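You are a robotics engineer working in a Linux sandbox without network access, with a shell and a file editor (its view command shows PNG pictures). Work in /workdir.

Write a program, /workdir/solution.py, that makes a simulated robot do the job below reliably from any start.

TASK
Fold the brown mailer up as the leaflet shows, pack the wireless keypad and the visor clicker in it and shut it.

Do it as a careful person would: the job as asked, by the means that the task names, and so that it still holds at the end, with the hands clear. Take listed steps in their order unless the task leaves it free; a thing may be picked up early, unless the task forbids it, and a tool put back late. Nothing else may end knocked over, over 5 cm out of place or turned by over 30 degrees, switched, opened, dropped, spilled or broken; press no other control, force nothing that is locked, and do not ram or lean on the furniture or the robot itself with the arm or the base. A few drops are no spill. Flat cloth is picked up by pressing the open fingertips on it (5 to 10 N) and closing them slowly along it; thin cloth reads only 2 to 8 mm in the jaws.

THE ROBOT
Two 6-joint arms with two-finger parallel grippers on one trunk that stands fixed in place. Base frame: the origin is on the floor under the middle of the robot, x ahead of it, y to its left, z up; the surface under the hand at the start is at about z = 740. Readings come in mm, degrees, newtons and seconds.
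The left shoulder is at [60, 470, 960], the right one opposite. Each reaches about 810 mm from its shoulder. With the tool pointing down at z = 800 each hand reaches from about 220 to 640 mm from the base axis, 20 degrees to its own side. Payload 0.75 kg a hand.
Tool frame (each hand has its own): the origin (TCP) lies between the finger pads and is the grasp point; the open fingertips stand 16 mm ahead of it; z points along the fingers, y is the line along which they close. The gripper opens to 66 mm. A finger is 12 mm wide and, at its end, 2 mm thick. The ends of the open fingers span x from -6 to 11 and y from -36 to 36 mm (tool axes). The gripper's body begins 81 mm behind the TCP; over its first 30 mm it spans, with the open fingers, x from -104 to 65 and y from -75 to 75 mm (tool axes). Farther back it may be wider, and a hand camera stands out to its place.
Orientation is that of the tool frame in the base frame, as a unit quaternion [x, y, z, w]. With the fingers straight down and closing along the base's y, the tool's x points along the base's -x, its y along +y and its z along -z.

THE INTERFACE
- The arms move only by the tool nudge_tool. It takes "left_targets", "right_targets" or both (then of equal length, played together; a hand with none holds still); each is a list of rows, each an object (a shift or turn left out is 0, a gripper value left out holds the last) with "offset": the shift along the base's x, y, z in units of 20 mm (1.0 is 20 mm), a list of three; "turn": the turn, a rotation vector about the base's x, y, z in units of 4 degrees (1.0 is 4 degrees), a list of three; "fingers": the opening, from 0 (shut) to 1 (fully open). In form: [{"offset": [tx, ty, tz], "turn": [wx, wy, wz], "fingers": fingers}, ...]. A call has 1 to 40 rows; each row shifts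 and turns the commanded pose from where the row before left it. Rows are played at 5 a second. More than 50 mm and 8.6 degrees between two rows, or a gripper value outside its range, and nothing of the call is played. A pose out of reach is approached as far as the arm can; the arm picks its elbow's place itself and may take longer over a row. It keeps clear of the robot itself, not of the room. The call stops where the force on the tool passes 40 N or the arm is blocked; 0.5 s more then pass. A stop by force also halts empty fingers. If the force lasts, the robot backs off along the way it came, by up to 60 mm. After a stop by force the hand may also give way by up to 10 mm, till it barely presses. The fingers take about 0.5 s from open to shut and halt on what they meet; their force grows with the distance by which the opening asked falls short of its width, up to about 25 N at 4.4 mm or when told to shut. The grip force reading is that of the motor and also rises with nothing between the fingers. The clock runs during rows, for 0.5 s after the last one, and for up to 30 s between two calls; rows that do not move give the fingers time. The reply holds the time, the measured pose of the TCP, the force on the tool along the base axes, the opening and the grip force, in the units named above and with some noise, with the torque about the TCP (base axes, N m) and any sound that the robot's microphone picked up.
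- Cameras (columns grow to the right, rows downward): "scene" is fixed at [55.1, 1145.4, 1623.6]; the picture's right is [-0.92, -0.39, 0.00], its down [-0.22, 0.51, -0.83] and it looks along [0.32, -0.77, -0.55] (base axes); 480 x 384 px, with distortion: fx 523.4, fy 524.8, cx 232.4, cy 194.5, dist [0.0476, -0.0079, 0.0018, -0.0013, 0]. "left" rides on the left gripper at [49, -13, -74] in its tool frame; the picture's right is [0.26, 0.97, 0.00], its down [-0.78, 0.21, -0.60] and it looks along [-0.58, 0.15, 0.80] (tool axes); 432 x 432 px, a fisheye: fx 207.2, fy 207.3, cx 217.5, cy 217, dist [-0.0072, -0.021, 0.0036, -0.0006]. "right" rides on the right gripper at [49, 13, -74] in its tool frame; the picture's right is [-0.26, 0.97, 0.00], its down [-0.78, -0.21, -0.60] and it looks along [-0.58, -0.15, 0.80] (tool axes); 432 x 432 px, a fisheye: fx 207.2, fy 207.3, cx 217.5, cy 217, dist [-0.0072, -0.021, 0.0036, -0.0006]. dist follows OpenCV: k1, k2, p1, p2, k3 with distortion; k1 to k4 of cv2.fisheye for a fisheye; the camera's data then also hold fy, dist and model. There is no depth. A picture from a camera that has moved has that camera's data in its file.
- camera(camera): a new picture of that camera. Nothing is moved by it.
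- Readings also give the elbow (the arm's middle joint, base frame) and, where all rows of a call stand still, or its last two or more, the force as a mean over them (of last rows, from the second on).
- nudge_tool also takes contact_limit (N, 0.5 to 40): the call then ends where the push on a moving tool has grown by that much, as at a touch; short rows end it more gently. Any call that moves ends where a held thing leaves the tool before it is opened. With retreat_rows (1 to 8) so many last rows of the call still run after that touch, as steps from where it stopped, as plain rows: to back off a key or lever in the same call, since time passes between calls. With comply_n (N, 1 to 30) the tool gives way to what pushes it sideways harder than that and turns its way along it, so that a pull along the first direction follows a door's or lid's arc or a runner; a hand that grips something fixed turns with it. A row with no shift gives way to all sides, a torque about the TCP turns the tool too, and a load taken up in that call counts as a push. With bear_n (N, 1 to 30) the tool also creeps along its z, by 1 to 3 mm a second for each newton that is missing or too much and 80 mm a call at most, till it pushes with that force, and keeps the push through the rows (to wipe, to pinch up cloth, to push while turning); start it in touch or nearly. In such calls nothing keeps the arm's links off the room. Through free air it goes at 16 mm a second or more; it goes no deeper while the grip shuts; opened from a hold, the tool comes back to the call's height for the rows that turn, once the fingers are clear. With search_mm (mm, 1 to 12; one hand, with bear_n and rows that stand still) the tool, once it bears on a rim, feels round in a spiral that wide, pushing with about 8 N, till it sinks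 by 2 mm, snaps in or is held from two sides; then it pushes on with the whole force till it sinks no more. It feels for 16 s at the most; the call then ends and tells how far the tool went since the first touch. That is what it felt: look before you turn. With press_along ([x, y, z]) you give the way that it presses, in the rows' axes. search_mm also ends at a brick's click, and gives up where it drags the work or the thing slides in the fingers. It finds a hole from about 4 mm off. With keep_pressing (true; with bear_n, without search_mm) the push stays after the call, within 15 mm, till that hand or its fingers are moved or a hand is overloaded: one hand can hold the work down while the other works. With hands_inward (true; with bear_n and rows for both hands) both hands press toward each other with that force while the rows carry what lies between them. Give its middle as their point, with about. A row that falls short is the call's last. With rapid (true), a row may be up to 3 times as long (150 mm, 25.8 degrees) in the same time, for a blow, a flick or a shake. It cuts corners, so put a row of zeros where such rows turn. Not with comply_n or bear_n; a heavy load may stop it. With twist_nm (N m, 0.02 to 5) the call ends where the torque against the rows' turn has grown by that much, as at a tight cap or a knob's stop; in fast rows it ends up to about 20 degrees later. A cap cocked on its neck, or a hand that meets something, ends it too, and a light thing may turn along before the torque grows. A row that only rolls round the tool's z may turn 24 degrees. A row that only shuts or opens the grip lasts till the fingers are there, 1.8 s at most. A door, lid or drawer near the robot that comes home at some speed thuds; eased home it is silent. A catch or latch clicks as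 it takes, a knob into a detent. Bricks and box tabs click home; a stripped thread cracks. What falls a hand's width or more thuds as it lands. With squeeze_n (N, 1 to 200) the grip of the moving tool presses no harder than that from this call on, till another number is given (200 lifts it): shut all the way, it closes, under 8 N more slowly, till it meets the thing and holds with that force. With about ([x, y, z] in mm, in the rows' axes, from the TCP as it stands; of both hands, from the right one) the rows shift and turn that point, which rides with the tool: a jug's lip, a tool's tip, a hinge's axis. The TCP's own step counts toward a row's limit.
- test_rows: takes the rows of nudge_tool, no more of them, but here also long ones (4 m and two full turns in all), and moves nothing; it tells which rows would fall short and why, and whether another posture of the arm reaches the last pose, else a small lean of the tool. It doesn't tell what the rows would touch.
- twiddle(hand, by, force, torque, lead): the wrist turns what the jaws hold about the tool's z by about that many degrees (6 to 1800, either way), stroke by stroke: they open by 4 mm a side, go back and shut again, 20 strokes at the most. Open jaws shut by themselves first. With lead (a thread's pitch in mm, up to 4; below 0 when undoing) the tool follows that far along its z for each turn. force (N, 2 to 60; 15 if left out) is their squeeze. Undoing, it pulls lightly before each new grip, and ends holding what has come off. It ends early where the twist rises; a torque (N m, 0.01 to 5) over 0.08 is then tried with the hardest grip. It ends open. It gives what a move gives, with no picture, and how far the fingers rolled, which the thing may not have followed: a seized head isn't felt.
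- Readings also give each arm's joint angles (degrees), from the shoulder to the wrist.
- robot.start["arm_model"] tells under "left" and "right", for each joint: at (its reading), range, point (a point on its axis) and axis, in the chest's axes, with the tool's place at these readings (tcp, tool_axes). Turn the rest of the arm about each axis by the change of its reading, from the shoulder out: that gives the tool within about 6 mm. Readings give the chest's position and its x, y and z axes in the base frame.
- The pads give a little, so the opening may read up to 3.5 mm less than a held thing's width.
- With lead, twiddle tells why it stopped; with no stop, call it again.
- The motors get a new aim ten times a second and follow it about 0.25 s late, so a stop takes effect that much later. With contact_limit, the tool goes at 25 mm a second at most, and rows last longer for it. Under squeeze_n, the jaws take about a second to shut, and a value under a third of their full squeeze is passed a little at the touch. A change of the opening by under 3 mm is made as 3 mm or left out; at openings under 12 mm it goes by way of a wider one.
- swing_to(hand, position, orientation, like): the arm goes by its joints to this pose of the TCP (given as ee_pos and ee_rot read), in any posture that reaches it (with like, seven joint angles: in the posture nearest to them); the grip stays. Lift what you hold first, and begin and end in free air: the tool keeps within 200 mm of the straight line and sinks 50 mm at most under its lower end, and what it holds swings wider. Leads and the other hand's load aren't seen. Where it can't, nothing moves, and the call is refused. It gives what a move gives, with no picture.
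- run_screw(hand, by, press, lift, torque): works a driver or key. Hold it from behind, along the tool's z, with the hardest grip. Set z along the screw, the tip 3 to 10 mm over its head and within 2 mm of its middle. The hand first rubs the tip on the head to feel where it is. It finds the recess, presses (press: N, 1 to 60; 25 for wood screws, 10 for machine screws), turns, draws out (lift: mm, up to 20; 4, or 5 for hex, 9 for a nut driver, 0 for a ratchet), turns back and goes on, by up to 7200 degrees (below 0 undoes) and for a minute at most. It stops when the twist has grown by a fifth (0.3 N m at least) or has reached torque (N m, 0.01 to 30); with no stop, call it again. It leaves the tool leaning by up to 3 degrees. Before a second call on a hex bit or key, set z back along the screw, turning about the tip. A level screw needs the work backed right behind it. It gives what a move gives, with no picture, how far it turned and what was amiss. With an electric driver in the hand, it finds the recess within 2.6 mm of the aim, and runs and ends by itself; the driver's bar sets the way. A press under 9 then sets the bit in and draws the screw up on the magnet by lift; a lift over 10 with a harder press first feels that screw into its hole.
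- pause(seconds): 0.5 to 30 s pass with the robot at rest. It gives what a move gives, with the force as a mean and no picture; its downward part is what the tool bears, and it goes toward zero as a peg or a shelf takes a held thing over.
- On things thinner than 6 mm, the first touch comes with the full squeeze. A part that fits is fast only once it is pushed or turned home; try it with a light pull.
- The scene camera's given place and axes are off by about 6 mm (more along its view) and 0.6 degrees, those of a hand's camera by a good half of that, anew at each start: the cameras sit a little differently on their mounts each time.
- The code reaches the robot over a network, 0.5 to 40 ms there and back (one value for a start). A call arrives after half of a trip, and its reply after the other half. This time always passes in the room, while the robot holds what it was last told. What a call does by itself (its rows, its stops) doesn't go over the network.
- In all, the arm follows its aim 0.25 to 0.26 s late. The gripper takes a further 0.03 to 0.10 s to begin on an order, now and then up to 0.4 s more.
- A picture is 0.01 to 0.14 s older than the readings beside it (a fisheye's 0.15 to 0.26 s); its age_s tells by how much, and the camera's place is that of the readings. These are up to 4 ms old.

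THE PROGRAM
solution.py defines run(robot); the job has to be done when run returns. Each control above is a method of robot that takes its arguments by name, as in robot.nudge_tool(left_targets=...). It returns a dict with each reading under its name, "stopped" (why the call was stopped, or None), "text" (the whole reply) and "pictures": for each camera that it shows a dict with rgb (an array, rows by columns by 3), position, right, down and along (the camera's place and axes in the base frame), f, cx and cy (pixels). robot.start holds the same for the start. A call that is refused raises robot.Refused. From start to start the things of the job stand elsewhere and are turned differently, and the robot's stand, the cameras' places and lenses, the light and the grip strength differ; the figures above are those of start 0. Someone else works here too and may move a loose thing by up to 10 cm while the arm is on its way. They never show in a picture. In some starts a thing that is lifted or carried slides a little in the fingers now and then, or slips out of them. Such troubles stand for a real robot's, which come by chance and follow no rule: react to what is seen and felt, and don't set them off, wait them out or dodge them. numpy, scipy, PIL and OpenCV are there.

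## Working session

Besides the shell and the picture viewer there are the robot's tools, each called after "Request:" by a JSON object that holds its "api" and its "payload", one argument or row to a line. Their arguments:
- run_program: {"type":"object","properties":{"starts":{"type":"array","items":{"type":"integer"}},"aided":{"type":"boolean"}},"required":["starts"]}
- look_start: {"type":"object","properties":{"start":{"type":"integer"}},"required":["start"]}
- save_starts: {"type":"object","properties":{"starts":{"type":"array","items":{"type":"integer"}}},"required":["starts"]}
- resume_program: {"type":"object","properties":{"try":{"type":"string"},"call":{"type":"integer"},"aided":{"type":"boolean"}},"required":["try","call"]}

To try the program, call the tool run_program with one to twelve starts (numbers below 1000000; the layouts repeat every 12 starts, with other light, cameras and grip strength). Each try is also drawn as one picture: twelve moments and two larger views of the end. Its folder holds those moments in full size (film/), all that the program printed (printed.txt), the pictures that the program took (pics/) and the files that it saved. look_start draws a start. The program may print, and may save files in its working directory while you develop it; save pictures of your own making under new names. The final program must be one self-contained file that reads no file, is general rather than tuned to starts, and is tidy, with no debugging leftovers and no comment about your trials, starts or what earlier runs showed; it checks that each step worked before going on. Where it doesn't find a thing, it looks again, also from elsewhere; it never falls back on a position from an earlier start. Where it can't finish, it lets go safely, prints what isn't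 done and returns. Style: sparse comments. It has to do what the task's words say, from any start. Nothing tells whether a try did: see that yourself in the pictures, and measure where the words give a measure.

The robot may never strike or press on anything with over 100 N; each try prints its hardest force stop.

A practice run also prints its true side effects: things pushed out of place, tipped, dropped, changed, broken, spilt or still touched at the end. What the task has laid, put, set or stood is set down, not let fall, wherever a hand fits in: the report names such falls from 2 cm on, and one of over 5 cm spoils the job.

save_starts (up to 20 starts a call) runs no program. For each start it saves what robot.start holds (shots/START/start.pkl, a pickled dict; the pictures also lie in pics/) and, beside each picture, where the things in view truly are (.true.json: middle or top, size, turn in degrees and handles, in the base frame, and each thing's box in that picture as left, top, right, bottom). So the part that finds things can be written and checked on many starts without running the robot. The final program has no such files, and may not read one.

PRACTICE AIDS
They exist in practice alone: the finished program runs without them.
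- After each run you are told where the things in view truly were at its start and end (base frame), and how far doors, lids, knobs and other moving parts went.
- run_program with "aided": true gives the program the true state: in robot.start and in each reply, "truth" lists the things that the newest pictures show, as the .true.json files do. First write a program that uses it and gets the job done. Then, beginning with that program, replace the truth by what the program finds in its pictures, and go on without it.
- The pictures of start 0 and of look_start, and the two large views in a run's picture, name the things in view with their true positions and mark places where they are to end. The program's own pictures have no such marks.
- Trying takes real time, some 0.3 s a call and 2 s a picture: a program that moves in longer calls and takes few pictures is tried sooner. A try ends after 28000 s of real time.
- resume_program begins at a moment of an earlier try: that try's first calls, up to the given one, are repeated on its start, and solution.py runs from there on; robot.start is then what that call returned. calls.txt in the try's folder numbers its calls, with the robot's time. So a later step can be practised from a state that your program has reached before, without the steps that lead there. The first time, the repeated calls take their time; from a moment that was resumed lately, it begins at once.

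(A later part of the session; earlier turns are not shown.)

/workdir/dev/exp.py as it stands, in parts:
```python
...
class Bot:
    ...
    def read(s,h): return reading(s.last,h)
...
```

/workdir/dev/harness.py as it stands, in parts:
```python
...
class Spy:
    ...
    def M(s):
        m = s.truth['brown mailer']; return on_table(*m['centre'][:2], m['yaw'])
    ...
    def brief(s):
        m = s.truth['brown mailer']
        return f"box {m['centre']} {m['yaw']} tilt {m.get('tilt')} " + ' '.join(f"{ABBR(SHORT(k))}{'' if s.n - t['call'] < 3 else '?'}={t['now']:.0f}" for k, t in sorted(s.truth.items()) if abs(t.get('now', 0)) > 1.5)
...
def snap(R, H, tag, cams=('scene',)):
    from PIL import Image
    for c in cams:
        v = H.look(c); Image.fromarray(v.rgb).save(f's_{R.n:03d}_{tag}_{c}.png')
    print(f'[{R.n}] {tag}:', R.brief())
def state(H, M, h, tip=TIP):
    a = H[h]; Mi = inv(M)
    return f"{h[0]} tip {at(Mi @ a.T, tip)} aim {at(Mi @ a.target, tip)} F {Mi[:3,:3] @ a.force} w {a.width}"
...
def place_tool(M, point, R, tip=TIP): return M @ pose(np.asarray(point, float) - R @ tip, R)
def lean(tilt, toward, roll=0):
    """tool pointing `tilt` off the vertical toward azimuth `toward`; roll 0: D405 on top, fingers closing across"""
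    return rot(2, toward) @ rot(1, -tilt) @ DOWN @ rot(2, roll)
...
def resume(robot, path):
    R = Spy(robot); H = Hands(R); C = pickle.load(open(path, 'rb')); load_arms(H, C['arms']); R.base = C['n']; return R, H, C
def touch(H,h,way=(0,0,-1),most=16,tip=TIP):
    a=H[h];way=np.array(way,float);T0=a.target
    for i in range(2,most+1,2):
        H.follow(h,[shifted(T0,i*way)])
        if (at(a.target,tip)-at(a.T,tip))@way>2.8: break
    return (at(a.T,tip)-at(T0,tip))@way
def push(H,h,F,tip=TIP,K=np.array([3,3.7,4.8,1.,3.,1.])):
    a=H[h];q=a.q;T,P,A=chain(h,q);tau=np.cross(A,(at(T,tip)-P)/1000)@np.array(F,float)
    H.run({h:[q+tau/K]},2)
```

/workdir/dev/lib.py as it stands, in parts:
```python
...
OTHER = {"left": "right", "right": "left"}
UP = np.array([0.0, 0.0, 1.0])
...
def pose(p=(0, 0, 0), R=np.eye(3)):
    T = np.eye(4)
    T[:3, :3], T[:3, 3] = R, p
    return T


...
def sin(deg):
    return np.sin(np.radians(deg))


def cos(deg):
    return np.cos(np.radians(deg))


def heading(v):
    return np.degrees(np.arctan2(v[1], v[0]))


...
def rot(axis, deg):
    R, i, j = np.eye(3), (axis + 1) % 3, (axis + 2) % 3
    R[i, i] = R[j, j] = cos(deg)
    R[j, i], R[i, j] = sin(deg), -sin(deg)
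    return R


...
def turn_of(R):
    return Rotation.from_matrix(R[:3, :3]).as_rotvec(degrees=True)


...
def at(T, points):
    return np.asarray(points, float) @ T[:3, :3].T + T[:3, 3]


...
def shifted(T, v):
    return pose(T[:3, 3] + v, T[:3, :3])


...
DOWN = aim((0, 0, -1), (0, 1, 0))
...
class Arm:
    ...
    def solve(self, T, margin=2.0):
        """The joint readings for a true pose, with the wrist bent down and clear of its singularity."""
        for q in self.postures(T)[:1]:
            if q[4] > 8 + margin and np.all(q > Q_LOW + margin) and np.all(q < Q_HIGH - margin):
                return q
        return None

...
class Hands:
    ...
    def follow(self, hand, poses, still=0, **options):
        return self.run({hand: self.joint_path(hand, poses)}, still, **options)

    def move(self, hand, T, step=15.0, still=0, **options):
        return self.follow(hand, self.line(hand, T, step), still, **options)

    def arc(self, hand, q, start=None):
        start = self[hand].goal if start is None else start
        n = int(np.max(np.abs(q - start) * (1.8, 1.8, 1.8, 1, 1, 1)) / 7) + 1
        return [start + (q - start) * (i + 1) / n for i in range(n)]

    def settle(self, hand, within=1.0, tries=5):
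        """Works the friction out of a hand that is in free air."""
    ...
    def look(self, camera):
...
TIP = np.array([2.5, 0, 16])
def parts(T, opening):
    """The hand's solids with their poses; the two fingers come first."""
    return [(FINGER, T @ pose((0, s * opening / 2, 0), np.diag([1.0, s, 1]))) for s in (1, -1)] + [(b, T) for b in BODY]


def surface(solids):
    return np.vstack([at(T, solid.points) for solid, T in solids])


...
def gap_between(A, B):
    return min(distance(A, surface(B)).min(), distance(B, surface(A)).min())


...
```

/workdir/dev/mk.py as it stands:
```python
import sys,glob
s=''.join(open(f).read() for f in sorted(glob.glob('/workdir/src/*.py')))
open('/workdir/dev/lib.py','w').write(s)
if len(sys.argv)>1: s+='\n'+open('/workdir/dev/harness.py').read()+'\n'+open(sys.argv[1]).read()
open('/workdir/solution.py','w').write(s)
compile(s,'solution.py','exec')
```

Request:
{"api": "resume_program", "payload": {
  "try": "010_start55",
  "call": 57,
  "aided": true
}}

```text
start 55: the program ran to its end; ended at 205 s after 72 calls; force stops 0; side effects: wj mailer is still touched; picture: runs/013_start55/film.png
truly, at the start (base frame, mm): brown mailer middle [315.0, 5.0, 741.0], turned -84.0 degrees; wireless keypad middle [530.0, -281.0, 749.0], turned -144.0 degrees; brown mailer inside top [319.0, 5.0, 743.0], turned -84.0 degrees; visor clicker middle [429.0, 254.0, 748.0], turned 108.0 degrees; brown mailer right back ear middle [411.0, -96.0, 741.0], turned to 0.0 degrees (shut 90.0, open 0.0); brown mailer right wall top middle [330.0, -148.0, 741.0], turned to 0.0 degrees (shut 90.0, open 0.0); brown mailer right inner wall middle [333.0, -181.0, 741.0], turned to 0.0 degrees (shut 90.0, open 0.0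); brown mailer right outer wall middle [327.0, -114.0, 741.0], turned to -0.0 degrees (shut 90.0, open 0.0); brown mailer right lid wing middle [497.0, -77.0, 741.0], turned to 0.0 degrees (shut 90.0, open 0.0); brown mailer right front ear middle [240.0, -113.0, 741.0], turned to -0.0 degrees (shut 90.0, open 0.0); brown mailer back wall middle [401.0, 13.0, 741.0], turned to -0.0 degrees (shut 90.0, open 0.0); brown mailer lid middle [486.0, 22.0, 741.0], turned to -0.0 degrees (shut 90.0, open 0.0); brown mailer front wall middle [228.0, -4.0, 741.0], turned to 0.0 degrees (shut 90.0, open 0.0); brown mailer left outer wall middle [303.0, 123.0, 741.0], turned to -0.0 degrees (shut 90.0, open 0.0); brown mailer left front ear middle [219.0, 105.0, 741.0], turned to -0.0 degrees (shut 90.0, open 0.0); brown mailer left wall top middle [300.0, 157.0, 741.0], turned to 0.0 degrees (shut 90.0, open 0.0)
truly, at the end (base frame, mm): brown mailer middle [412.0, -30.0, 741.0], turned -76.0 degrees; wireless keypad middle [532.0, -282.0, 749.0], turned -146.0 degrees; brown mailer inside top [415.0, -29.0, 743.0], turned -76.0 degrees; visor clicker middle [429.0, 254.0, 748.0], turned 108.0 degrees; brown mailer left outer wall middle [384.0, 86.0, 742.0], turned to 0.2 degrees (shut 90.0, open 0.0); brown mailer left back ear middle [469.0, 97.0, 742.0], turned to 0.3 degrees (shut 90.0, open 0.0); brown mailer left wall top middle [376.0, 119.0, 742.0], turned to -0.0 degrees (shut 90.0, open 0.0); brown mailer front wall middle [327.0, -50.0, 742.0], turned to 0.0 degrees (shut 90.0, open 0.0); brown mailer back wall middle [496.0, -10.0, 741.0], turned to 0.0 degrees (shut 90.0, open 0.0); brown mailer left front ear middle [303.0, 57.0, 742.0], turned to 0.0 degrees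 (shut 90.0, open 0.0); brown mailer right front ear middle [354.0, -157.0, 742.0], turned to 0.0 degrees (shut 90.0, open 0.0); brown mailer left inner wall middle [368.0, 151.0, 742.0], turned to -0.0 degrees (shut 90.0, open 0.0); brown mailer right outer wall middle [439.0, -146.0, 742.0], turned to 0.0 degrees (shut 90.0, open 0.0); brown mailer left lid wing middle [557.0, 107.0, 742.0], turned to 0.2 degrees (shut 90.0, open 0.0); brown mailer lid middle [579.0, 10.0, 742.0], turned to -0.0 degrees (shut 90.0, open 0.0); brown mailer right wall top middle [447.0, -179.0, 742.0], turned to -0.0 degrees (shut 90.0, open 0.0)
truly, parts that move: brown mailer right back ear turns from 90 (shut) to 0 (open) degrees: 0 at the start, 0 to 0 on the way, 0 at the end; brown mailer right wall top turns from 90 (shut) to 0 (open) degrees: 0 at the start, 0 to 0 on the way, -0 at the end; brown mailer right inner wall turns from 90 (shut) to 0 (open) degrees: 0 at the start, 0 to 0 on the way, -0 at the end; brown mailer right outer wall turns from 90 (shut) to 0 (open) degrees: -0 at the start, -0 to 0.2 on the way, 0 at the end; brown mailer right lid wing turns from 90 (shut) to 0 (open) degrees: 0 at the start, 0 to 0 on the way, 0 at the end; brown mailer right front ear turns from 90 (shut) to 0 (open) degrees: -0 at the start, -0 to -0 on the way, 0 at the end; brown mailer back wall turns from 90 (shut) to 0 (open) degrees: -0 at the start, -0 to 0.1 on the way, 0 at the end; brown mailer lid turns from 90 (shut) to 0 (open) degrees: -0 at the start, -0 to -0 on the way, -0 at the end
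.4] w 66.1
18 r tip [  42.  -110.4   12. ] aim [  40.  -104.1   16.6] F [ 0.1 -4.8 -7.1] w 66.1
22 r tip [  42.9 -108.9   15.2] aim [  40.  -102.9   19.9] F [ 1.7 -4.9 -7.7] w 66.1
26 r tip [  40.  -101.2   25.1] aim [  40.  -101.4   23.1] F [ 0.7 -0.9 -4.3] w 66.1
[20] a26: box [395.0, -32.0, 741.0] -86.0 tilt 0 
[22] after: box [395.0, -32.0, 741.0] -86.0 tilt 0 
---- tilt 4 pre 18
r tip [  39.6 -113.9    1.3] aim [ 40.  -98.5   1. ] F [ 10.9 -16.8   8.8] w 66.1
3 r tip [  42.9 -109.4    2.2] aim [ 40.  -98.4   3.2] F [  6.9 -10.9  -3. ] w 66.1
6 r tip [  43.  -108.8    2.9] aim [ 40.  -98.3   5.4] F [  7.  -10.4  -3.9] w 66.1
9 r tip [  43.3 -108.6    4. ] aim [ 40.  -98.    7.5] F [ 7.5 -9.8 -3.6] w 66.1
12 r tip [  43.2 -108.4    4.6] aim [ 40.  -97.6   9.7] F [ 6.4 -9.5 -4.8] w 66.1
15 r tip [  43.6 -107.7    5.1] aim [ 40.  -97.1  11.8] F [ 3.7 -7.9 -5.5] w 66.1
18 r tip [  43.9 -107.3    6. ] aim [ 40.  -96.4  14. ] F [ 3.6 -7.6 -6.2] w 66.1
22 r tip [  44.3 -106.7    9.2] aim [ 40.  -95.4  16.7] F [ 3.5 -7.1 -6.4] w 66.1
26 r tip [  45.1 -105.5   11.3] aim [ 40.  -94.2  19.4] F [ 4.3 -7.8 -6.3] w 66.1
30 r tip [ 41.7 -95.4  21.8] aim [ 40.  -92.9  22. ] F [ 3.5 -5.1 -4.8] w 66.1
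36 r tip [ 40.8 -91.   24.6] aim [ 40.  -90.5  25.7] F [ 0.6 -0.5 -4.6] w 66.1
[47] a36: box [403.0, -32.0, 741.0] -81.0 tilt 0 
[49] after: box [403.0, -32.0, 741.0] -81.0 tilt 0 
---- tilt 15 pre 18
r tip [  39.2 -114.4    1.6] aim [ 40.  -98.5   1.6] F [ 14.9 -22.8  14.9] w 66.1
3 r tip [  42.6 -109.7    1.8] aim [ 40.  -98.4   3.8] F [  5.5 -10.2  -1.6] w 66.1
6 r tip [  42.9 -108.6    2.2] aim [ 40.  -98.3   5.9] F [  6.1 -10.5  -3.1] w 66.1
9 r tip [  43.7 -107.8    2.7] aim [ 40.  -98.    8.1] F [  6.9 -11.2  -3.9] w 66.1
12 r tip [  44.  -107.4    3.1] aim [ 40.  -97.6  10.3] F [ 4.1 -8.5 -5.4] w 66.1
15 r tip [  44.3 -107.2    4.3] aim [ 40.  -97.1  12.4] F [ 3.9 -7.7 -5.5] w 66.1
18 r tip [  44.2 -107.     5.8] aim [ 40.  -96.4  14.5] F [ 4.1 -7.8 -5.8] w 66.1
22 r tip [  44.5 -106.6    7.8] aim [ 40.  -95.4  17.3] F [ 4.8 -8.9 -6.2] w 66.1
26 r tip [  45.  -105.6   10. ] aim [ 40.  -94.2  20. ] F [ 5.5 -9.5 -6.4] w 66.1
30 r tip [  45.6 -104.4   11.7] aim [ 40.  -92.9  22.6] F [ 5.8 -9.9 -6.4] w 66.1
36 r tip [  46.1 -102.9   14.1] aim [ 40.  -90.5  26.2] F [  7.3 -10.7  -6.4] w 66.1
45 r tip [ 39.6 -87.4  31.1] aim [ 40.  -86.2  31.3] F [ 0.1 -1.  -3.6] w 66.1
[70] a45: box [412.0, -30.0, 741.0] -76.0 tilt 0 
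[72] after: box [412.0, -30.0, 741.0] -76.0 tilt 0
```

```bash
cd /workdir && cat >> dev/harness.py <<'E'
def base_gap(S):
    P=surface(S);return np.maximum(P[:,0]-195,P[:,2]-850).min()
def pick(H,h,options):
    """options: list of lists of poses; returns index of the best"""
    best=[]
    for poses in options:
        Q=[H[h].solve(T,1) for T in poses]
        if any(q is None for q in Q) or np.abs(np.diff(Q,axis=0)).max(initial=0)>100: best.append(-99);continue
        o=H[OTHER[h]];O=parts(o.T,o.opening)
        best.append(min(min(gap_between(parts(T,H[h].opening),O),base_gap(parts(T,H[h].opening))) for T in poses))
    print('pick',np.array(best));return int(np.argmax(best))
E
cat > dev/e4.py <<'E'
def hooker(R,H,M,h,crease,way,L,tilt,top,rate=.5,pre=8):
    crease=np.array([*crease,0.]);way=np.array([*way,0.])
    def make(roll):
        tip=np.array([2.5,33,16.]);RR=lean(tilt,heading(-way),roll)
        if (RR@tip)[2]>(RR@TIP)[2]: tip[1]*=-1
        return (lambda a,r,z0=0:place_tool(M,crease+r*cos(a)*way+(z0+r*sin(a))*UP,lean(tilt+rate*min(a,40),heading(-way),roll),tip)),tip
    opts=[make(r) for r in (90,-90)]
    P,tip=opts[pick(H,h,[[P(a,L) for a in np.linspace(0,top,5)] for P,_ in opts])]
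    H.run({h:H.arc(h,H[h].solve(P(0,L+2,50)))})
    H.move(h,P(0,L+2,7));H.settle(h);touch(H,h,tip=tip)
    z0=at(inv(M)@H[h].T,tip)[2]
    H.move(h,P(0,L-pre,z0),step=4,still=2);print(state(H,M,h,tip))
    last=[0]
    def go(a,r,n=3):
        H.follow(h,[P(b,r,z0) for b in np.linspace(last[0],a,n+1)[1:]],still=2);last[0]=a
        p=at(inv(M)@H[h].T,tip)-crease-z0*UP
        H.look('scene');H.look(h)
        print(f'{a}: at {heading((p@way,p[2])):.1f} r {np.hypot(p@way,p[2]):.1f} F {inv(M)[:3,:3]@H[h].force}',R.brief())
    return go
def run(robot):
    R,H,C=resume(robot,'/workdir/runs/010_start55/mark_held.pkl');M=C['M'];G=C['G']
    go=hooker(R,H,M,'right',(85,76),(1,0),52,4,120)
    for a in (10,20,30,45,60): go(a,42)
    snap(R,H,'up')
    for a in (10,75,90,20,110,130,30): go(a,42,6)
    snap(R,H,'end')
E
python3 dev/mk.py dev/e4.py
```

```text
(no output)
```

Request:
{"api": "resume_program", "payload": {
  "try": "010_start55",
  "call": 57,
  "aided": true
}}

```text
start 55: the program ran to its end; ended at 165 s after 48 calls; force stops 0; side effects: wj mailer is still touched; picture: runs/014_start55/film.png
truly, at the start (base frame, mm): brown mailer middle [315.0, 5.0, 741.0], turned -84.0 degrees; wireless keypad middle [530.0, -281.0, 749.0], turned -144.0 degrees; brown mailer inside top [319.0, 5.0, 743.0], turned -84.0 degrees; visor clicker middle [429.0, 254.0, 748.0], turned 108.0 degrees; brown mailer right back ear middle [411.0, -96.0, 741.0], turned to 0.0 degrees (shut 90.0, open 0.0); brown mailer right wall top middle [330.0, -148.0, 741.0], turned to 0.0 degrees (shut 90.0, open 0.0); brown mailer right inner wall middle [333.0, -181.0, 741.0], turned to 0.0 degrees (shut 90.0, open 0.0); brown mailer right outer wall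 middle [327.0, -114.0, 741.0], turned to -0.0 degrees (shut 90.0, open 0.0); brown mailer right lid wing middle [497.0, -77.0, 741.0], turned to 0.0 degrees (shut 90.0, open 0.0); brown mailer right front ear middle [240.0, -113.0, 741.0], turned to -0.0 degrees (shut 90.0, open 0.0); brown mailer back wall middle [401.0, 13.0, 741.0], turned to -0.0 degrees (shut 90.0, open 0.0); brown mailer lid middle [486.0, 22.0, 741.0], turned to -0.0 degrees (shut 90.0, open 0.0); brown mailer front wall middle [228.0, -4.0, 741.0], turned to 0.0 degrees (shut 90.0, open 0.0); brown mailer left outer wall middle [303.0, 123.0, 741.0], turned to -0.0 degrees (shut 90.0, open 0.0); brown mailer left front ear middle [219.0, 105.0, 741.0], turned to -0.0 degrees (shut 90.0, open 0.0); brown mailer left wall top middle [300.0, 157.0, 741.0], turned to 0.0 degrees (shut 90.0, open 0.0)
truly, at the end (base frame, mm): brown mailer middle [395.0, -31.0, 741.0], turned -85.0 degrees; wireless keypad middle [530.0, -281.0, 749.0], turned -144.0 degrees; brown mailer inside top [399.0, -31.0, 743.0], turned -85.0 degrees; visor clicker middle [429.0, 254.0, 748.0], turned 108.0 degrees; brown mailer right back ear middle [489.0, -120.0, 764.0], turned to 63.7 degrees (shut 90.0, open 0.0); brown mailer left outer wall middle [385.0, 87.0, 741.0], turned to 0.0 degrees (shut 90.0, open 0.0); brown mailer right outer wall middle [406.0, -150.0, 742.0], turned to 0.1 degrees (shut 90.0, open 0.0); brown mailer left back ear middle [471.0, 85.0, 742.0], turned to 0.1 degrees (shut 90.0, open 0.0); brown mailer left wall top middle [383.0, 121.0, 742.0], turned to 0.0 degrees (shut 90.0, open 0.0); brown mailer right wall top middle [408.0, -184.0, 742.0], turned to -0.0 degrees (shut 90.0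, open 0.0); brown mailer back wall middle [482.0, -24.0, 741.0], turned to 0.0 degrees (shut 90.0, open 0.0); brown mailer right inner wall middle [411.0, -217.0, 742.0], turned to -0.0 degrees (shut 90.0, open 0.0); brown mailer left front ear middle [301.0, 71.0, 742.0], turned to 0.0 degrees (shut 90.0, open 0.0); brown mailer left inner wall middle [380.0, 154.0, 742.0], turned to -0.0 degrees (shut 90.0, open 0.0); brown mailer right lid wing middle [576.0, -116.0, 742.0], turned to 0.3 degrees (shut 90.0, open 0.0); brown mailer front wall middle [309.0, -39.0, 742.0], turned to 0.2 degrees (shut 90.0, open 0.0)
truly, parts that move: brown mailer right back ear turns from 90 (shut) to 0 (open) degrees: 0 at the start, 0 to 125.4 on the way, 63.7 at the end; brown mailer right wall top turns from 90 (shut) to 0 (open) degrees: 0 at the start, 0 to 0 on the way, -0 at the end; brown mailer right inner wall turns from 90 (shut) to 0 (open) degrees: 0 at the start, 0 to 0 on the way, -0 at the end; brown mailer right outer wall turns from 90 (shut) to 0 (open) degrees: -0 at the start, -0 to 0.2 on the way, 0.1 at the end; brown mailer right lid wing turns from 90 (shut) to 0 (open) degrees: 0 at the start, 0 to 0.3 on the way, 0.3 at the end; brown mailer right front ear turns from 90 (shut) to 0 (open) degrees: -0 at the start, -0 to -0 on the way, -0 at the end; brown mailer back wall turns from 90 (shut) to 0 (open) degrees: -0 at the start, -0 to 0.1 on the way, 0 at the end; brown mailer lid turns from 90 (shut) to 0 (open) degrees: -0 at the start, -0 to -0 on the way, 0 at the end
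pick [29.  29.6]
r tip [135.6  77.6   1.9] aim [129.   76.    1.9] F [10.6 -8.8  6.1] w 66.1
10: at 5.0 r 49.8 F [-1.9  7.4 -4.1] box [393.0, -32.0, 741.0] -87.0 tilt 0 Rbe=5
20: at 14.6 r 49.8 F [-1.   7.4 -3.1] box [393.0, -32.0, 741.0] -87.0 tilt 0 Rbe=14
30: at 25.5 r 49.6 F [-0.1  6.3 -1.9] box [394.0, -32.0, 741.0] -87.0 tilt 0 Rbe=24
45: at 40.6 r 50.2 F [ 3.1  2.8 -1.2] box [394.0, -32.0, 741.0] -87.0 tilt 0 Rbe=38
60: at 56.9 r 51.0 F [ 6.4 -2.2  1.4] box [394.0, -32.0, 741.0] -86.0 tilt 0 Rbe=54
[26] up: box [394.0, -32.0, 741.0] -86.0 tilt 0 Rbe=54
10: at 6.4 r 48.8 F [ 8.  -4.9  2.1] box [394.0, -32.0, 741.0] -86.0 tilt 0 Rbe=6
75: at 63.6 r 50.1 F [14.7 -9.2 13.7] box [395.0, -31.0, 741.0] -85.0 tilt 0 Rbe=58
90: at 88.9 r 53.1 F [ 7.1 -5.8 11.2] box [395.0, -31.0, 741.0] -85.0 tilt 0 Rbe=84
20: at 16.2 r 43.6 F [ 5.7 -6.3  1.5] box [395.0, -31.0, 741.0] -85.0 tilt 0 Rbe=30
110: at 105.4 r 40.2 F [ 6.6 -7.3  1.8] box [395.0, -31.0, 741.0] -85.0 tilt 0 Rbe=101
130: at 128.6 r 38.3 F [ 6.6 -7.7  2.4] box [395.0, -31.0, 741.0] -85.0 tilt 0 Rbe=125
30: at 25.9 r 42.8 F [ 4.7 -6.4  1.8] box [395.0, -31.0, 741.0] -85.0 tilt 0 Rbe=64
[48] end: box [395.0, -31.0, 741.0] -85.0 tilt 0 Rbe=64
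```

```bash
cd /workdir && head -12 runs/013_start55/printed.txt
python3 - <<'E'
s=open('/workdir/dev/e4.py').read()
s=s[:s.index('def run(')]+'''def run(robot):
    R,H,C=resume(robot,'/workdir/runs/010_start55/mark_held.pkl');M=C['M'];G=C['G']
    # keep-out of the base plate
    H.run({'right':H.arc('right',H['right'].solve(pose((330,-250,900),DOWN)))})
    for z in (770,800,830,860,900):
      for yaw in (0,90):
        lo,hi=60,330
        for _ in range(7):
            x=(lo+hi)/2;A=H['right'].told;B=pose((330,-250,z),rot(2,yaw)@DOWN);Cc=shifted(B,(x-330,0,0))
            rows=[{'offset':((b-a)[:3,3]/20).tolist(),'turn':(turn_of(b@inv(a))/4).tolist()} for a,b in ((A,B),(B,Cc))]
            t=R.test_rows(right_targets=rows)['text']
            if 'body' in t: lo=x;why=t
            else: hi=x
        print(z,yaw,hi)
    print(why[:300])
    H.move('left',shifted(H['left'].target,(0,0,50)))
    H.move('left',place_tool(M,(-40,-35,20),lean(45,0)));touch(H,'left',most=24);push(H,'left',(0,0,-20))
    snap(R,H,'held');M=G@R.M()
    go=hooker(R,H,M,'right',(50,-56.5),(0,-1),60,4,130,rate=.6,pre=14)
    for a in (12,24,36,48,60): go(a,46)
    snap(R,H,'up')
    for a in (75,90,20,110,20): go(a,46,6)
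    snap(R,H,'end')
'''
open('/workdir/dev/e4.py','w').write(s)
E
python3 dev/mk.py dev/e4.py
```

```text
---- tilt 4 pre 10
r tip [  38.7 -114.8    0.9] aim [  40.  -106.5    1.2] F [  9.1 -11.4   8.1] w 66.1
3 r tip [  39.6 -113.7    2.6] aim [  40.  -106.4    3.8] F [-1.  -5.  -4.6] w 66.1
6 r tip [  39.9 -113.3    3.2] aim [  40.  -106.2    6.4] F [-2.4 -4.3 -5.8] w 66.1
9 r tip [  40.  -113.     5.3] aim [  40.  -105.9    9. ] F [-2.1 -4.4 -5.6] w 66.1
12 r tip [  41.2 -111.7    8. ] aim [  40.  -105.4   11.6] F [ 1.5 -5.3 -6.5] w 66.1
15 r tip [  41.4 -111.2   10.3] aim [  40.  -104.8   14.1] F [ 0.5 -5.  -6.4] w 66.1
18 r tip [  42.  -110.4   12. ] aim [  40.  -104.1   16.6] F [ 0.1 -4.8 -7.1] w 66.1
22 r tip [  42.9 -108.9   15.2] aim [  40.  -102.9   19.9] F [ 1.7 -4.9 -7.7] w 66.1
26 r tip [  40.  -101.2   25.1] aim [  40.  -101.4   23.1] F [ 0.7 -0.9 -4.3] w 66.1
[20] a26: box [395.0, -32.0, 741.0] -86.0 tilt 0 
[22] after: box [395.0, -32.0, 741.0] -86.0 tilt 0 
```

Request:
{"api": "resume_program", "payload": {
  "try": "010_start55",
  "call": 57,
  "aided": true
}}

```text
start 55: the program ran to its end; ended at 174 s after 128 calls; force stops 0; side effects: wj mailer is still touched; picture: runs/015_start55/film.png
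truly, at the start (base frame, mm): brown mailer middle [315.0, 5.0, 741.0], turned -84.0 degrees; wireless keypad middle [530.0, -281.0, 749.0], turned -144.0 degrees; brown mailer inside top [319.0, 5.0, 743.0], turned -84.0 degrees; visor clicker middle [429.0, 254.0, 748.0], turned 108.0 degrees; brown mailer right back ear middle [411.0, -96.0, 741.0], turned to 0.0 degrees (shut 90.0, open 0.0); brown mailer right wall top middle [330.0, -148.0, 741.0], turned to 0.0 degrees (shut 90.0, open 0.0); brown mailer right inner wall middle [333.0, -181.0, 741.0], turned to 0.0 degrees (shut 90.0, open 0.0); brown mailer right outer wall middle [327.0, -114.0, 741.0], turned to -0.0 degrees (shut 90.0, open 0.0); brown mailer right lid wing middle [497.0, -77.0, 741.0], turned to 0.0 degrees (shut 90.0, open 0.0); brown mailer right front ear middle [240.0, -113.0, 741.0], turned to -0.0 degrees (shut 90.0, open 0.0); brown mailer back wall middle [401.0, 13.0, 741.0], turned to -0.0 degrees (shut 90.0, open 0.0); brown mailer lid middle [486.0, 22.0, 741.0], turned to -0.0 degrees (shut 90.0, open 0.0); brown mailer front wall middle [228.0, -4.0, 741.0], turned to 0.0 degrees (shut 90.0, open 0.0); brown mailer left outer wall middle [303.0, 123.0, 741.0], turned to -0.0 degrees (shut 90.0, open 0.0); brown mailer left front ear middle [219.0, 105.0, 741.0], turned to -0.0 degrees (shut 90.0, open 0.0); brown mailer left wall top middle [300.0, 157.0, 741.0], turned to 0.0 degrees (shut 90.0, open 0.0)
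truly, at the end (base frame, mm): brown mailer middle [393.0, -23.0, 741.0], turned -83.0 degrees; wireless keypad middle [530.0, -281.0, 749.0], turned -144.0 degrees; brown mailer inside top [397.0, -23.0, 743.0], turned -83.0 degrees; visor clicker middle [429.0, 254.0, 748.0], turned 108.0 degrees; brown mailer front wall middle [316.0, -33.0, 762.0], turned to 43.6 degrees (shut 90.0, open 0.0); brown mailer right front ear middle [330.0, -142.0, 762.0], turned to -0.0 degrees (shut 90.0, open 0.0); brown mailer left front ear middle [303.0, 76.0, 762.0], turned to 0.0 degrees (shut 90.0, open 0.0); brown mailer left outer wall middle [379.0, 95.0, 742.0], turned to 0.1 degrees (shut 90.0, open 0.0); brown mailer left wall top middle [375.0, 128.0, 742.0], turned to 0.0 degrees (shut 90.0, open 0.0); brown mailer right outer wall middle [408.0, -142.0, 742.0], turned to 0.0 degrees (shut 90.0, open 0.0); brown mailer back wall middle [480.0, -13.0, 742.0], turned to -0.0 degrees (shut 90.0, open 0.0); brown mailer left back ear middle [465.0, 96.0, 742.0], turned to 0.0 degrees (shut 90.0, open 0.0); brown mailer right wall top middle [412.0, -175.0, 742.0], turned to -0.0 degrees (shut 90.0, open 0.0); brown mailer left inner wall middle [371.0, 161.0, 742.0], turned to -0.0 degrees (shut 90.0, open 0.0); brown mailer right inner wall middle [416.0, -208.0, 742.0], turned to -0.0 degrees (shut 90.0, open 0.0); brown mailer right back ear middle [492.0, -122.0, 742.0], turned to 0.0 degrees (shut 90.0, open 0.0)
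truly, parts that move: brown mailer right back ear turns from 90 (shut) to 0 (open) degrees: 0 at the start, 0 to 0 on the way, 0 at the end; brown mailer right wall top turns from 90 (shut) to 0 (open) degrees: 0 at the start, 0 to 0 on the way, -0 at the end; brown mailer right inner wall turns from 90 (shut) to 0 (open) degrees: 0 at the start, 0 to 0 on the way, -0 at the end; brown mailer right outer wall turns from 90 (shut) to 0 (open) degrees: -0 at the start, -0 to 0.3 on the way, 0 at the end; brown mailer right lid wing turns from 90 (shut) to 0 (open) degrees: 0 at the start, 0 to 0 on the way, 0 at the end; brown mailer right front ear turns from 90 (shut) to 0 (open) degrees: -0 at the start, -0 to -0 on the way, -0 at the end; brown mailer back wall turns from 90 (shut) to 0 (open) degrees: -0 at the start, -0 to -0 on the way, -0 at the end; brown mailer lid turns from 90 (shut) to 0 (open) degrees: -0 at the start, -0 to -0 on the way, -0 at the end
770 0 205.546875
770 90 237.1875
800 0 197.109375
800 90 235.078125
830 0 190.78125
830 90 222.421875
860 0 62.109375
860 90 62.109375
900 0 62.109375
900 90 62.109375
right hand would fall short: row 2 (row 2: the arm would meet the robot's body; short by 3.0 mm and 0.0 degrees; no clear posture reaches the last pose from here; it does with the tool turned by [-11.0, 11.0, 0.0] degrees about the base axes)
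[83] held: box [388.0, -28.0, 741.0] -87.0 tilt 0 
pick [-99.  -13.9]
r tip [  48.9 -115.5    1. ] aim [  50.  -102.5    0.9] F [ 11.2 -15.6   9.6] w 66.1
12: at 3.1 r 55.6 F [-5.7 -3.6 -4.5] box [390.0, -27.0, 741.0] -86.0 tilt 0 front=3
24: at 13.0 r 53.6 F [-4.8 -4.1 -5.4] box [391.0, -26.0, 741.0] -85.0 tilt 0 front=11
36: at 20.7 r 51.1 F [-2.1 -5.6 -6. ] box [393.0, -24.0, 741.0] -84.0 tilt 0 front=17
48: at 37.0 r 51.3 F [ 4.6 -8.5 -4.7] box [393.0, -24.0, 741.0] -83.0 tilt 0 front=31
60: at 51.4 r 49.2 F [ 2.  -6.5 -4.1] box [394.0, -24.0, 741.0] -83.0 tilt 0 front=45
[112] up: box [394.0, -24.0, 741.0] -83.0 tilt 0 front=45
75: at 67.2 r 45.4 F [ 6.  -7.4  1. ] box [394.0, -24.0, 741.0] -83.0 tilt 0 front=58
90: at 80.9 r 44.2 F [ 6.6 -8.3  2.1] box [394.0, -24.0, 741.0] -83.0 tilt 0 front=68
20: at 19.5 r 45.6 F [ 6.2 -2.8  1.6] box [393.0, -24.0, 741.0] -83.0 tilt 0 front=33
110: at 101.8 r 45.1 F [ 5.7 -7.8  4.5] box [393.0, -23.0, 741.0] -83.0 tilt 0 front=90
20: at 18.8 r 46.0 F [ 5.9 -2.9  1.4] box [393.0, -23.0, 741.0] -83.0 tilt 0 front=44
[128] end: box [393.0, -23.0, 741.0] -83.0 tilt 0 front=44
```

```bash
cd /workdir && python3 - <<'E'
s=open('/workdir/dev/e4.py').read()
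s=s[:s.index('def run(')]+'''def run(robot):
    R,H,C=resume(robot,'/workdir/runs/010_start55/mark_held.pkl');M=C['M'];G=C['G']
    go=hooker(R,H,M,'right',(85,76),(1,0),52,4,120,rate=.6)
    go(60,42,8);go(90,40);go(25,42,6)
    def wait(t):
        R.pause(seconds=t);H.look('right');print('   waited',t,R.brief())
    wait(30)
    go(90,40,6);wait(30);go(25,42,6);wait(30)
    for k in range(2): go(90,40,6);go(25,42,6)
    for top in (120,150,170): go(top,40,8);go(35,42,8)
    wait(30)
    go(170,40,8);wait(30);go(35,42,8);wait(30);wait(30)
    snap(R,H,'end')
'''
s=s.replace("H.look('scene');H.look(h)","H.look(h)").replace("R.brief())","R.brief()[30:])")
open('/workdir/dev/e4.py','w').write(s)
E
python3 dev/mk.py dev/e4.py
```

```text
(no output)
```

Request:
{"api": "resume_program", "payload": {
  "try": "010_start55",
  "call": 57,
  "aided": true
}}

```text
start 55: the program ran to its end; ended at 395 s after 60 calls; force stops 0; side effects: wj mailer is still touched; picture: runs/016_start55/film.png
truly, at the start (base frame, mm): brown mailer middle [315.0, 5.0, 741.0], turned -84.0 degrees; wireless keypad middle [530.0, -281.0, 749.0], turned -144.0 degrees; brown mailer inside top [319.0, 5.0, 743.0], turned -84.0 degrees; visor clicker middle [429.0, 254.0, 748.0], turned 108.0 degrees; brown mailer right back ear middle [411.0, -96.0, 741.0], turned to 0.0 degrees (shut 90.0, open 0.0); brown mailer right wall top middle [330.0, -148.0, 741.0], turned to 0.0 degrees (shut 90.0, open 0.0); brown mailer right inner wall middle [333.0, -181.0, 741.0], turned to 0.0 degrees (shut 90.0, open 0.0); brown mailer right outer wall middle [327.0, -114.0, 741.0], turned to -0.0 degrees (shut 90.0, open 0.0); brown mailer right lid wing middle [497.0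, -77.0, 741.0], turned to 0.0 degrees (shut 90.0, open 0.0); brown mailer right front ear middle [240.0, -113.0, 741.0], turned to -0.0 degrees (shut 90.0, open 0.0); brown mailer back wall middle [401.0, 13.0, 741.0], turned to -0.0 degrees (shut 90.0, open 0.0); brown mailer lid middle [486.0, 22.0, 741.0], turned to -0.0 degrees (shut 90.0, open 0.0); brown mailer front wall middle [228.0, -4.0, 741.0], turned to 0.0 degrees (shut 90.0, open 0.0); brown mailer left outer wall middle [303.0, 123.0, 741.0], turned to -0.0 degrees (shut 90.0, open 0.0); brown mailer left front ear middle [219.0, 105.0, 741.0], turned to -0.0 degrees (shut 90.0, open 0.0); brown mailer left wall top middle [300.0, 157.0, 741.0], turned to 0.0 degrees (shut 90.0, open 0.0)
truly, at the end (base frame, mm): brown mailer middle [396.0, -31.0, 741.0], turned -84.0 degrees; wireless keypad middle [530.0, -281.0, 749.0], turned -144.0 degrees; brown mailer inside top [400.0, -31.0, 743.0], turned -84.0 degrees; visor clicker middle [429.0, 254.0, 748.0], turned 108.0 degrees; brown mailer right back ear middle [489.0, -102.0, 766.0], turned to 103.7 degrees (shut 90.0, open 0.0); brown mailer left outer wall middle [384.0, 87.0, 742.0], turned to 0.1 degrees (shut 90.0, open 0.0); brown mailer left back ear middle [470.0, 86.0, 742.0], turned to 0.1 degrees (shut 90.0, open 0.0); brown mailer right outer wall middle [407.0, -150.0, 742.0], turned to 0.0 degrees (shut 90.0, open 0.0); brown mailer left wall top middle [380.0, 121.0, 742.0], turned to -0.0 degrees (shut 90.0, open 0.0); brown mailer right wall top middle [411.0, -184.0, 742.0], turned to -0.0 degrees (shut 90.0, open 0.0); brown mailer back wall middle [482.0, -23.0, 741.0], turned to 0.0 degrees (shut 90.0, open 0.0); brown mailer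 left front ear middle [299.0, 70.0, 742.0], turned to 0.0 degrees (shut 90.0, open 0.0); brown mailer right inner wall middle [414.0, -217.0, 742.0], turned to -0.0 degrees (shut 90.0, open 0.0); brown mailer left inner wall middle [377.0, 154.0, 742.0], turned to -0.0 degrees (shut 90.0, open 0.0); brown mailer right lid wing middle [578.0, -113.0, 742.0], turned to 0.2 degrees (shut 90.0, open 0.0); brown mailer front wall middle [309.0, -40.0, 742.0], turned to 0.1 degrees (shut 90.0, open 0.0)
truly, parts that move: brown mailer right back ear turns from 90 (shut) to 0 (open) degrees: 0 at the start, 0 to 172 on the way, 103.7 at the end; brown mailer right wall top turns from 90 (shut) to 0 (open) degrees: 0 at the start, 0 to 0 on the way, -0 at the end; brown mailer right inner wall turns from 90 (shut) to 0 (open) degrees: 0 at the start, 0 to 0 on the way, -0 at the end; brown mailer right outer wall turns from 90 (shut) to 0 (open) degrees: -0 at the start, -0 to 0.2 on the way, 0 at the end; brown mailer right lid wing turns from 90 (shut) to 0 (open) degrees: 0 at the start, 0 to 0.3 on the way, 0.2 at the end; brown mailer right front ear turns from 90 (shut) to 0 (open) degrees: -0 at the start, -0 to -0 on the way, -0 at the end; brown mailer back wall turns from 90 (shut) to 0 (open) degrees: -0 at the start, -0 to 0.1 on the way, 0 at the end; brown mailer lid turns from 90 (shut) to 0 (open) degrees: -0 at the start, -0 to -0 on the way, -0 at the end
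pick [33.6 34.2]
r tip [136.6  77.7   1.8] aim [129.   76.    1.6] F [10.8 -9.3  8.3] w 66.1
60: at 57.9 r 51.5 F [ 6.8 -3.2  2. ] 0 tilt 0 Rbe=54
90: at 92.2 r 53.2 F [ 6.2 -7.1 14.2] 0 tilt 0 Rbe=89
25: at 19.5 r 49.1 F [ 8.1 -4.   2.7] 0 tilt 0 Rbe=18
   waited 30 0 tilt 0 Rbe=15
90: at 89.9 r 53.3 F [ 7.  -6.4 15. ] 0 tilt 0 Rbe=84
   waited 30 0 tilt 0 Rbe=88
25: at 20.6 r 43.6 F [ 4.7 -6.7  1.1] 0 tilt 0 Rbe=48
   waited 30 0 tilt 0 Rbe=48
90: at 84.6 r 36.0 F [ 5.8 -7.   1.4] 0 tilt 0 Rbe=78
25: at 22.8 r 43.9 F [ 5.1 -6.9  1.2] 0 tilt 0 Rbe=50
90: at 84.8 r 37.0 F [ 5.5 -7.   1.6] 0 tilt 0 Rbe=78
25: at 21.6 r 42.7 F [ 4.7 -6.7  1.6] 0 tilt 0 Rbe=50
120: at 116.5 r 35.1 F [ 6.3 -6.4  1.8] 0 tilt 0 Rbe=111
35: at 29.9 r 41.6 F [ 3.9 -5.8  1.6] 0 tilt 0 Rbe=56
150: at 149.5 r 35.6 F [ 5.2 -5.5  3.6] 0 tilt 0 Rbe=149
35: at 32.8 r 42.7 F [0.3 0.4 1.9] 0 tilt 0 Rbe=76
170: at 168.2 r 38.5 F [ 6.2 -6.1  6.3] 0 tilt 0 Rbe=172
35: at 33.9 r 40.7 F [ 2.3 -3.7  1.3] 0 tilt 0 Rbe=90
   waited 30 0 tilt 0 Rbe=90
170: at 168.5 r 37.4 F [ 7.9 -8.1  7.2] 0 tilt 0 Rbe=172
   waited 30 0 tilt 0 Rbe=172
35: at 35.8 r 43.4 F [ 0.9 -1.1  2.3] 0 tilt 0 Rbe=104
   waited 30 0 tilt 0 Rbe=104
   waited 30 0 tilt 0 Rbe=104
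[60] end: box [396.0, -31.0, 741.0] -84.0 tilt 0 Rbe=104
```

```bash
cd /workdir && python3 - <<'E'
s=open('/workdir/dev/e4.py').read()
s=s[:s.index('def run(')]+'''def run(robot):
    R,H,C=resume(robot,'/workdir/runs/010_start55/mark_held.pkl');M=C['M'];G=C['G']
    go=hooker(R,H,M,'right',(85,76),(1,0),52,4,120,rate=.6)
    go(30,42,8);go(30,60,1);go(4,60,3);go(4,44,1)
    go(50,40,6);go(10,42,6)
    t=time.time()
    for hold in (0,3,10,30,60,120,240):
        go(125,40,6)
        for k in range((hold+29)//30): R.pause(seconds=min(hold,30))
        print('held',hold,time.time()-t)
        go(35,42,6)
    snap(R,H,'end')
'''
open('/workdir/dev/e4.py','w').write(s)
E
python3 dev/mk.py dev/e4.py
```

```text
(no output)
```

Request:
{"api": "resume_program", "payload": {
  "try": "010_start55",
  "call": 57,
  "aided": true
}}

```text
start 55: the program crashed; ended at 147 s after 18 calls; force stops 0; side effects: wj mailer is still touched; wj mailer right back ear is still touched; picture: runs/017_start55/film.png
truly, at the start (base frame, mm): brown mailer middle [315.0, 5.0, 741.0], turned -84.0 degrees; wireless keypad middle [530.0, -281.0, 749.0], turned -144.0 degrees; brown mailer inside top [319.0, 5.0, 743.0], turned -84.0 degrees; visor clicker middle [429.0, 254.0, 748.0], turned 108.0 degrees; brown mailer right back ear middle [411.0, -96.0, 741.0], turned to 0.0 degrees (shut 90.0, open 0.0); brown mailer right wall top middle [330.0, -148.0, 741.0], turned to 0.0 degrees (shut 90.0, open 0.0); brown mailer right inner wall middle [333.0, -181.0, 741.0], turned to 0.0 degrees (shut 90.0, open 0.0); brown mailer right outer wall middle [327.0, -114.0, 741.0], turned to -0.0 degrees (shut 90.0, open 0.0); brown mailer right lid wing middle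 [497.0, -77.0, 741.0], turned to 0.0 degrees (shut 90.0, open 0.0); brown mailer right front ear middle [240.0, -113.0, 741.0], turned to -0.0 degrees (shut 90.0, open 0.0); brown mailer back wall middle [401.0, 13.0, 741.0], turned to -0.0 degrees (shut 90.0, open 0.0); brown mailer lid middle [486.0, 22.0, 741.0], turned to -0.0 degrees (shut 90.0, open 0.0); brown mailer front wall middle [228.0, -4.0, 741.0], turned to 0.0 degrees (shut 90.0, open 0.0); brown mailer left outer wall middle [303.0, 123.0, 741.0], turned to -0.0 degrees (shut 90.0, open 0.0); brown mailer left front ear middle [219.0, 105.0, 741.0], turned to -0.0 degrees (shut 90.0, open 0.0); brown mailer left wall top middle [300.0, 157.0, 741.0], turned to 0.0 degrees (shut 90.0, open 0.0)
truly, at the end (base frame, mm): brown mailer middle [394.0, -32.0, 741.0], turned -87.0 degrees; wireless keypad middle [530.0, -281.0, 749.0], turned -144.0 degrees; visor clicker middle [429.0, 254.0, 748.0], turned 108.0 degrees; brown mailer right back ear middle [485.0, -137.0, 744.0], turned to 5.4 degrees (shut 90.0, open 0.0); brown mailer left outer wall middle [387.0, 87.0, 741.0], turned to 0.0 degrees (shut 90.0, open 0.0); brown mailer right outer wall middle [400.0, -151.0, 742.0], turned to 0.0 degrees (shut 90.0, open 0.0); brown mailer left back ear middle [473.0, 83.0, 742.0], turned to 0.1 degrees (shut 90.0, open 0.0); brown mailer left wall top middle [385.0, 121.0, 742.0], turned to 0.0 degrees (shut 90.0, open 0.0); brown mailer right wall top middle [402.0, -185.0, 742.0], turned to -0.0 degrees (shut 90.0, open 0.0); brown mailer back wall middle [481.0, -27.0, 741.0], turned to 0.0 degrees (shut 90.0, open 0.0); brown mailer right lid wing middle [572.0, -121.0, 742.0], turned to 0.3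 degrees (shut 90.0, open 0.0); brown mailer right inner wall middle [404.0, -218.0, 742.0], turned to -0.0 degrees (shut 90.0, open 0.0); brown mailer left front ear middle [302.0, 73.0, 742.0], turned to 0.0 degrees (shut 90.0, open 0.0); brown mailer left inner wall middle [383.0, 154.0, 742.0], turned to 0.0 degrees (shut 90.0, open 0.0); brown mailer front wall middle [307.0, -37.0, 742.0], turned to 0.2 degrees (shut 90.0, open 0.0); brown mailer lid middle [566.0, -22.0, 742.0], turned to -0.0 degrees (shut 90.0, open 0.0)
truly, parts that move: brown mailer right back ear turns from 90 (shut) to 0 (open) degrees: 0 at the start, 0 to 25.2 on the way, 5.4 at the end; brown mailer right wall top turns from 90 (shut) to 0 (open) degrees: 0 at the start, 0 to 0 on the way, -0 at the end; brown mailer right inner wall turns from 90 (shut) to 0 (open) degrees: 0 at the start, 0 to 0 on the way, -0 at the end; brown mailer right outer wall turns from 90 (shut) to 0 (open) degrees: -0 at the start, -0 to 0.2 on the way, 0 at the end; brown mailer right lid wing turns from 90 (shut) to 0 (open) degrees: 0 at the start, 0 to 0.3 on the way, 0.3 at the end; brown mailer right front ear turns from 90 (shut) to 0 (open) degrees: -0 at the start, -0 to -0 on the way, -0 at the end; brown mailer back wall turns from 90 (shut) to 0 (open) degrees: -0 at the start, -0 to -0 on the way, 0 at the end; brown mailer lid turns from 90 (shut) to 0 (open) degrees: -0 at the start, -0 to -0 on the way, -0 at the end
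pick [33.6 34.2]
r tip [135.5  77.6   1.9] aim [129.  76.   2.] F [10.6 -9.   5.4] w 66.1
30: at 26.7 r 49.5 F [ 0.7  6.8 -2. ] 0 tilt 0 Rbe=25
30: at 32.5 r 61.5 F [-5.   7.  -3.3] 0 tilt 0 Rbe=6
4: at 2.6 r 61.7 F [ 5.1 -6.5  1.5] 0 tilt 0 Rbe=6
4: at 0.0 r 48.4 F [ 7.6 -8.1  2.4] 0 tilt 0 Rbe=5
Traceback (most recent call last):
  File "solution.py", line 730, in run
    go(50,40,6);go(10,42,6)
    ~~^^^^^^^^^
  File "solution.py", line 721, in go
    H.follow(h,[P(b,r,z0) for b in np.linspace(last[0],a,n+1)[1:]],still=2);last[0]=a
    ~~~~~~~~^^^^^^^^^^^^^^^^^^^^^^^^^^^^^^^^^^^^^^^^^^^^^^^^^^^^^^^^^^^^^^^
  File "solution.py", line 475, in follow
    return self.run({hand: self.joint_path(hand, poses)}, still, **options)
                           ~~~~~~~~~~~~~~~^^^^^^^^^^^^^
  File "solution.py", line 466, in joint_path
    raise Trouble(f"the {hand} arm cannot reach")
<run_path>.Trouble: the right arm cannot reach
```

```bash
cd /workdir && python3 - <<'E'
s=open('/workdir/dev/e4.py').read()
s=s.replace("go(30,42,8);go(30,60,1);go(4,60,3);go(4,44,1)\n    go(50,40,6);go(10,42,6)","go(50,42,8);go(50,60,1);go(10,60,3);go(10,44,1)")
open('/workdir/dev/e4.py','w').write(s)
E
python3 dev/mk.py dev/e4.py
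```

```text
(no output)
```

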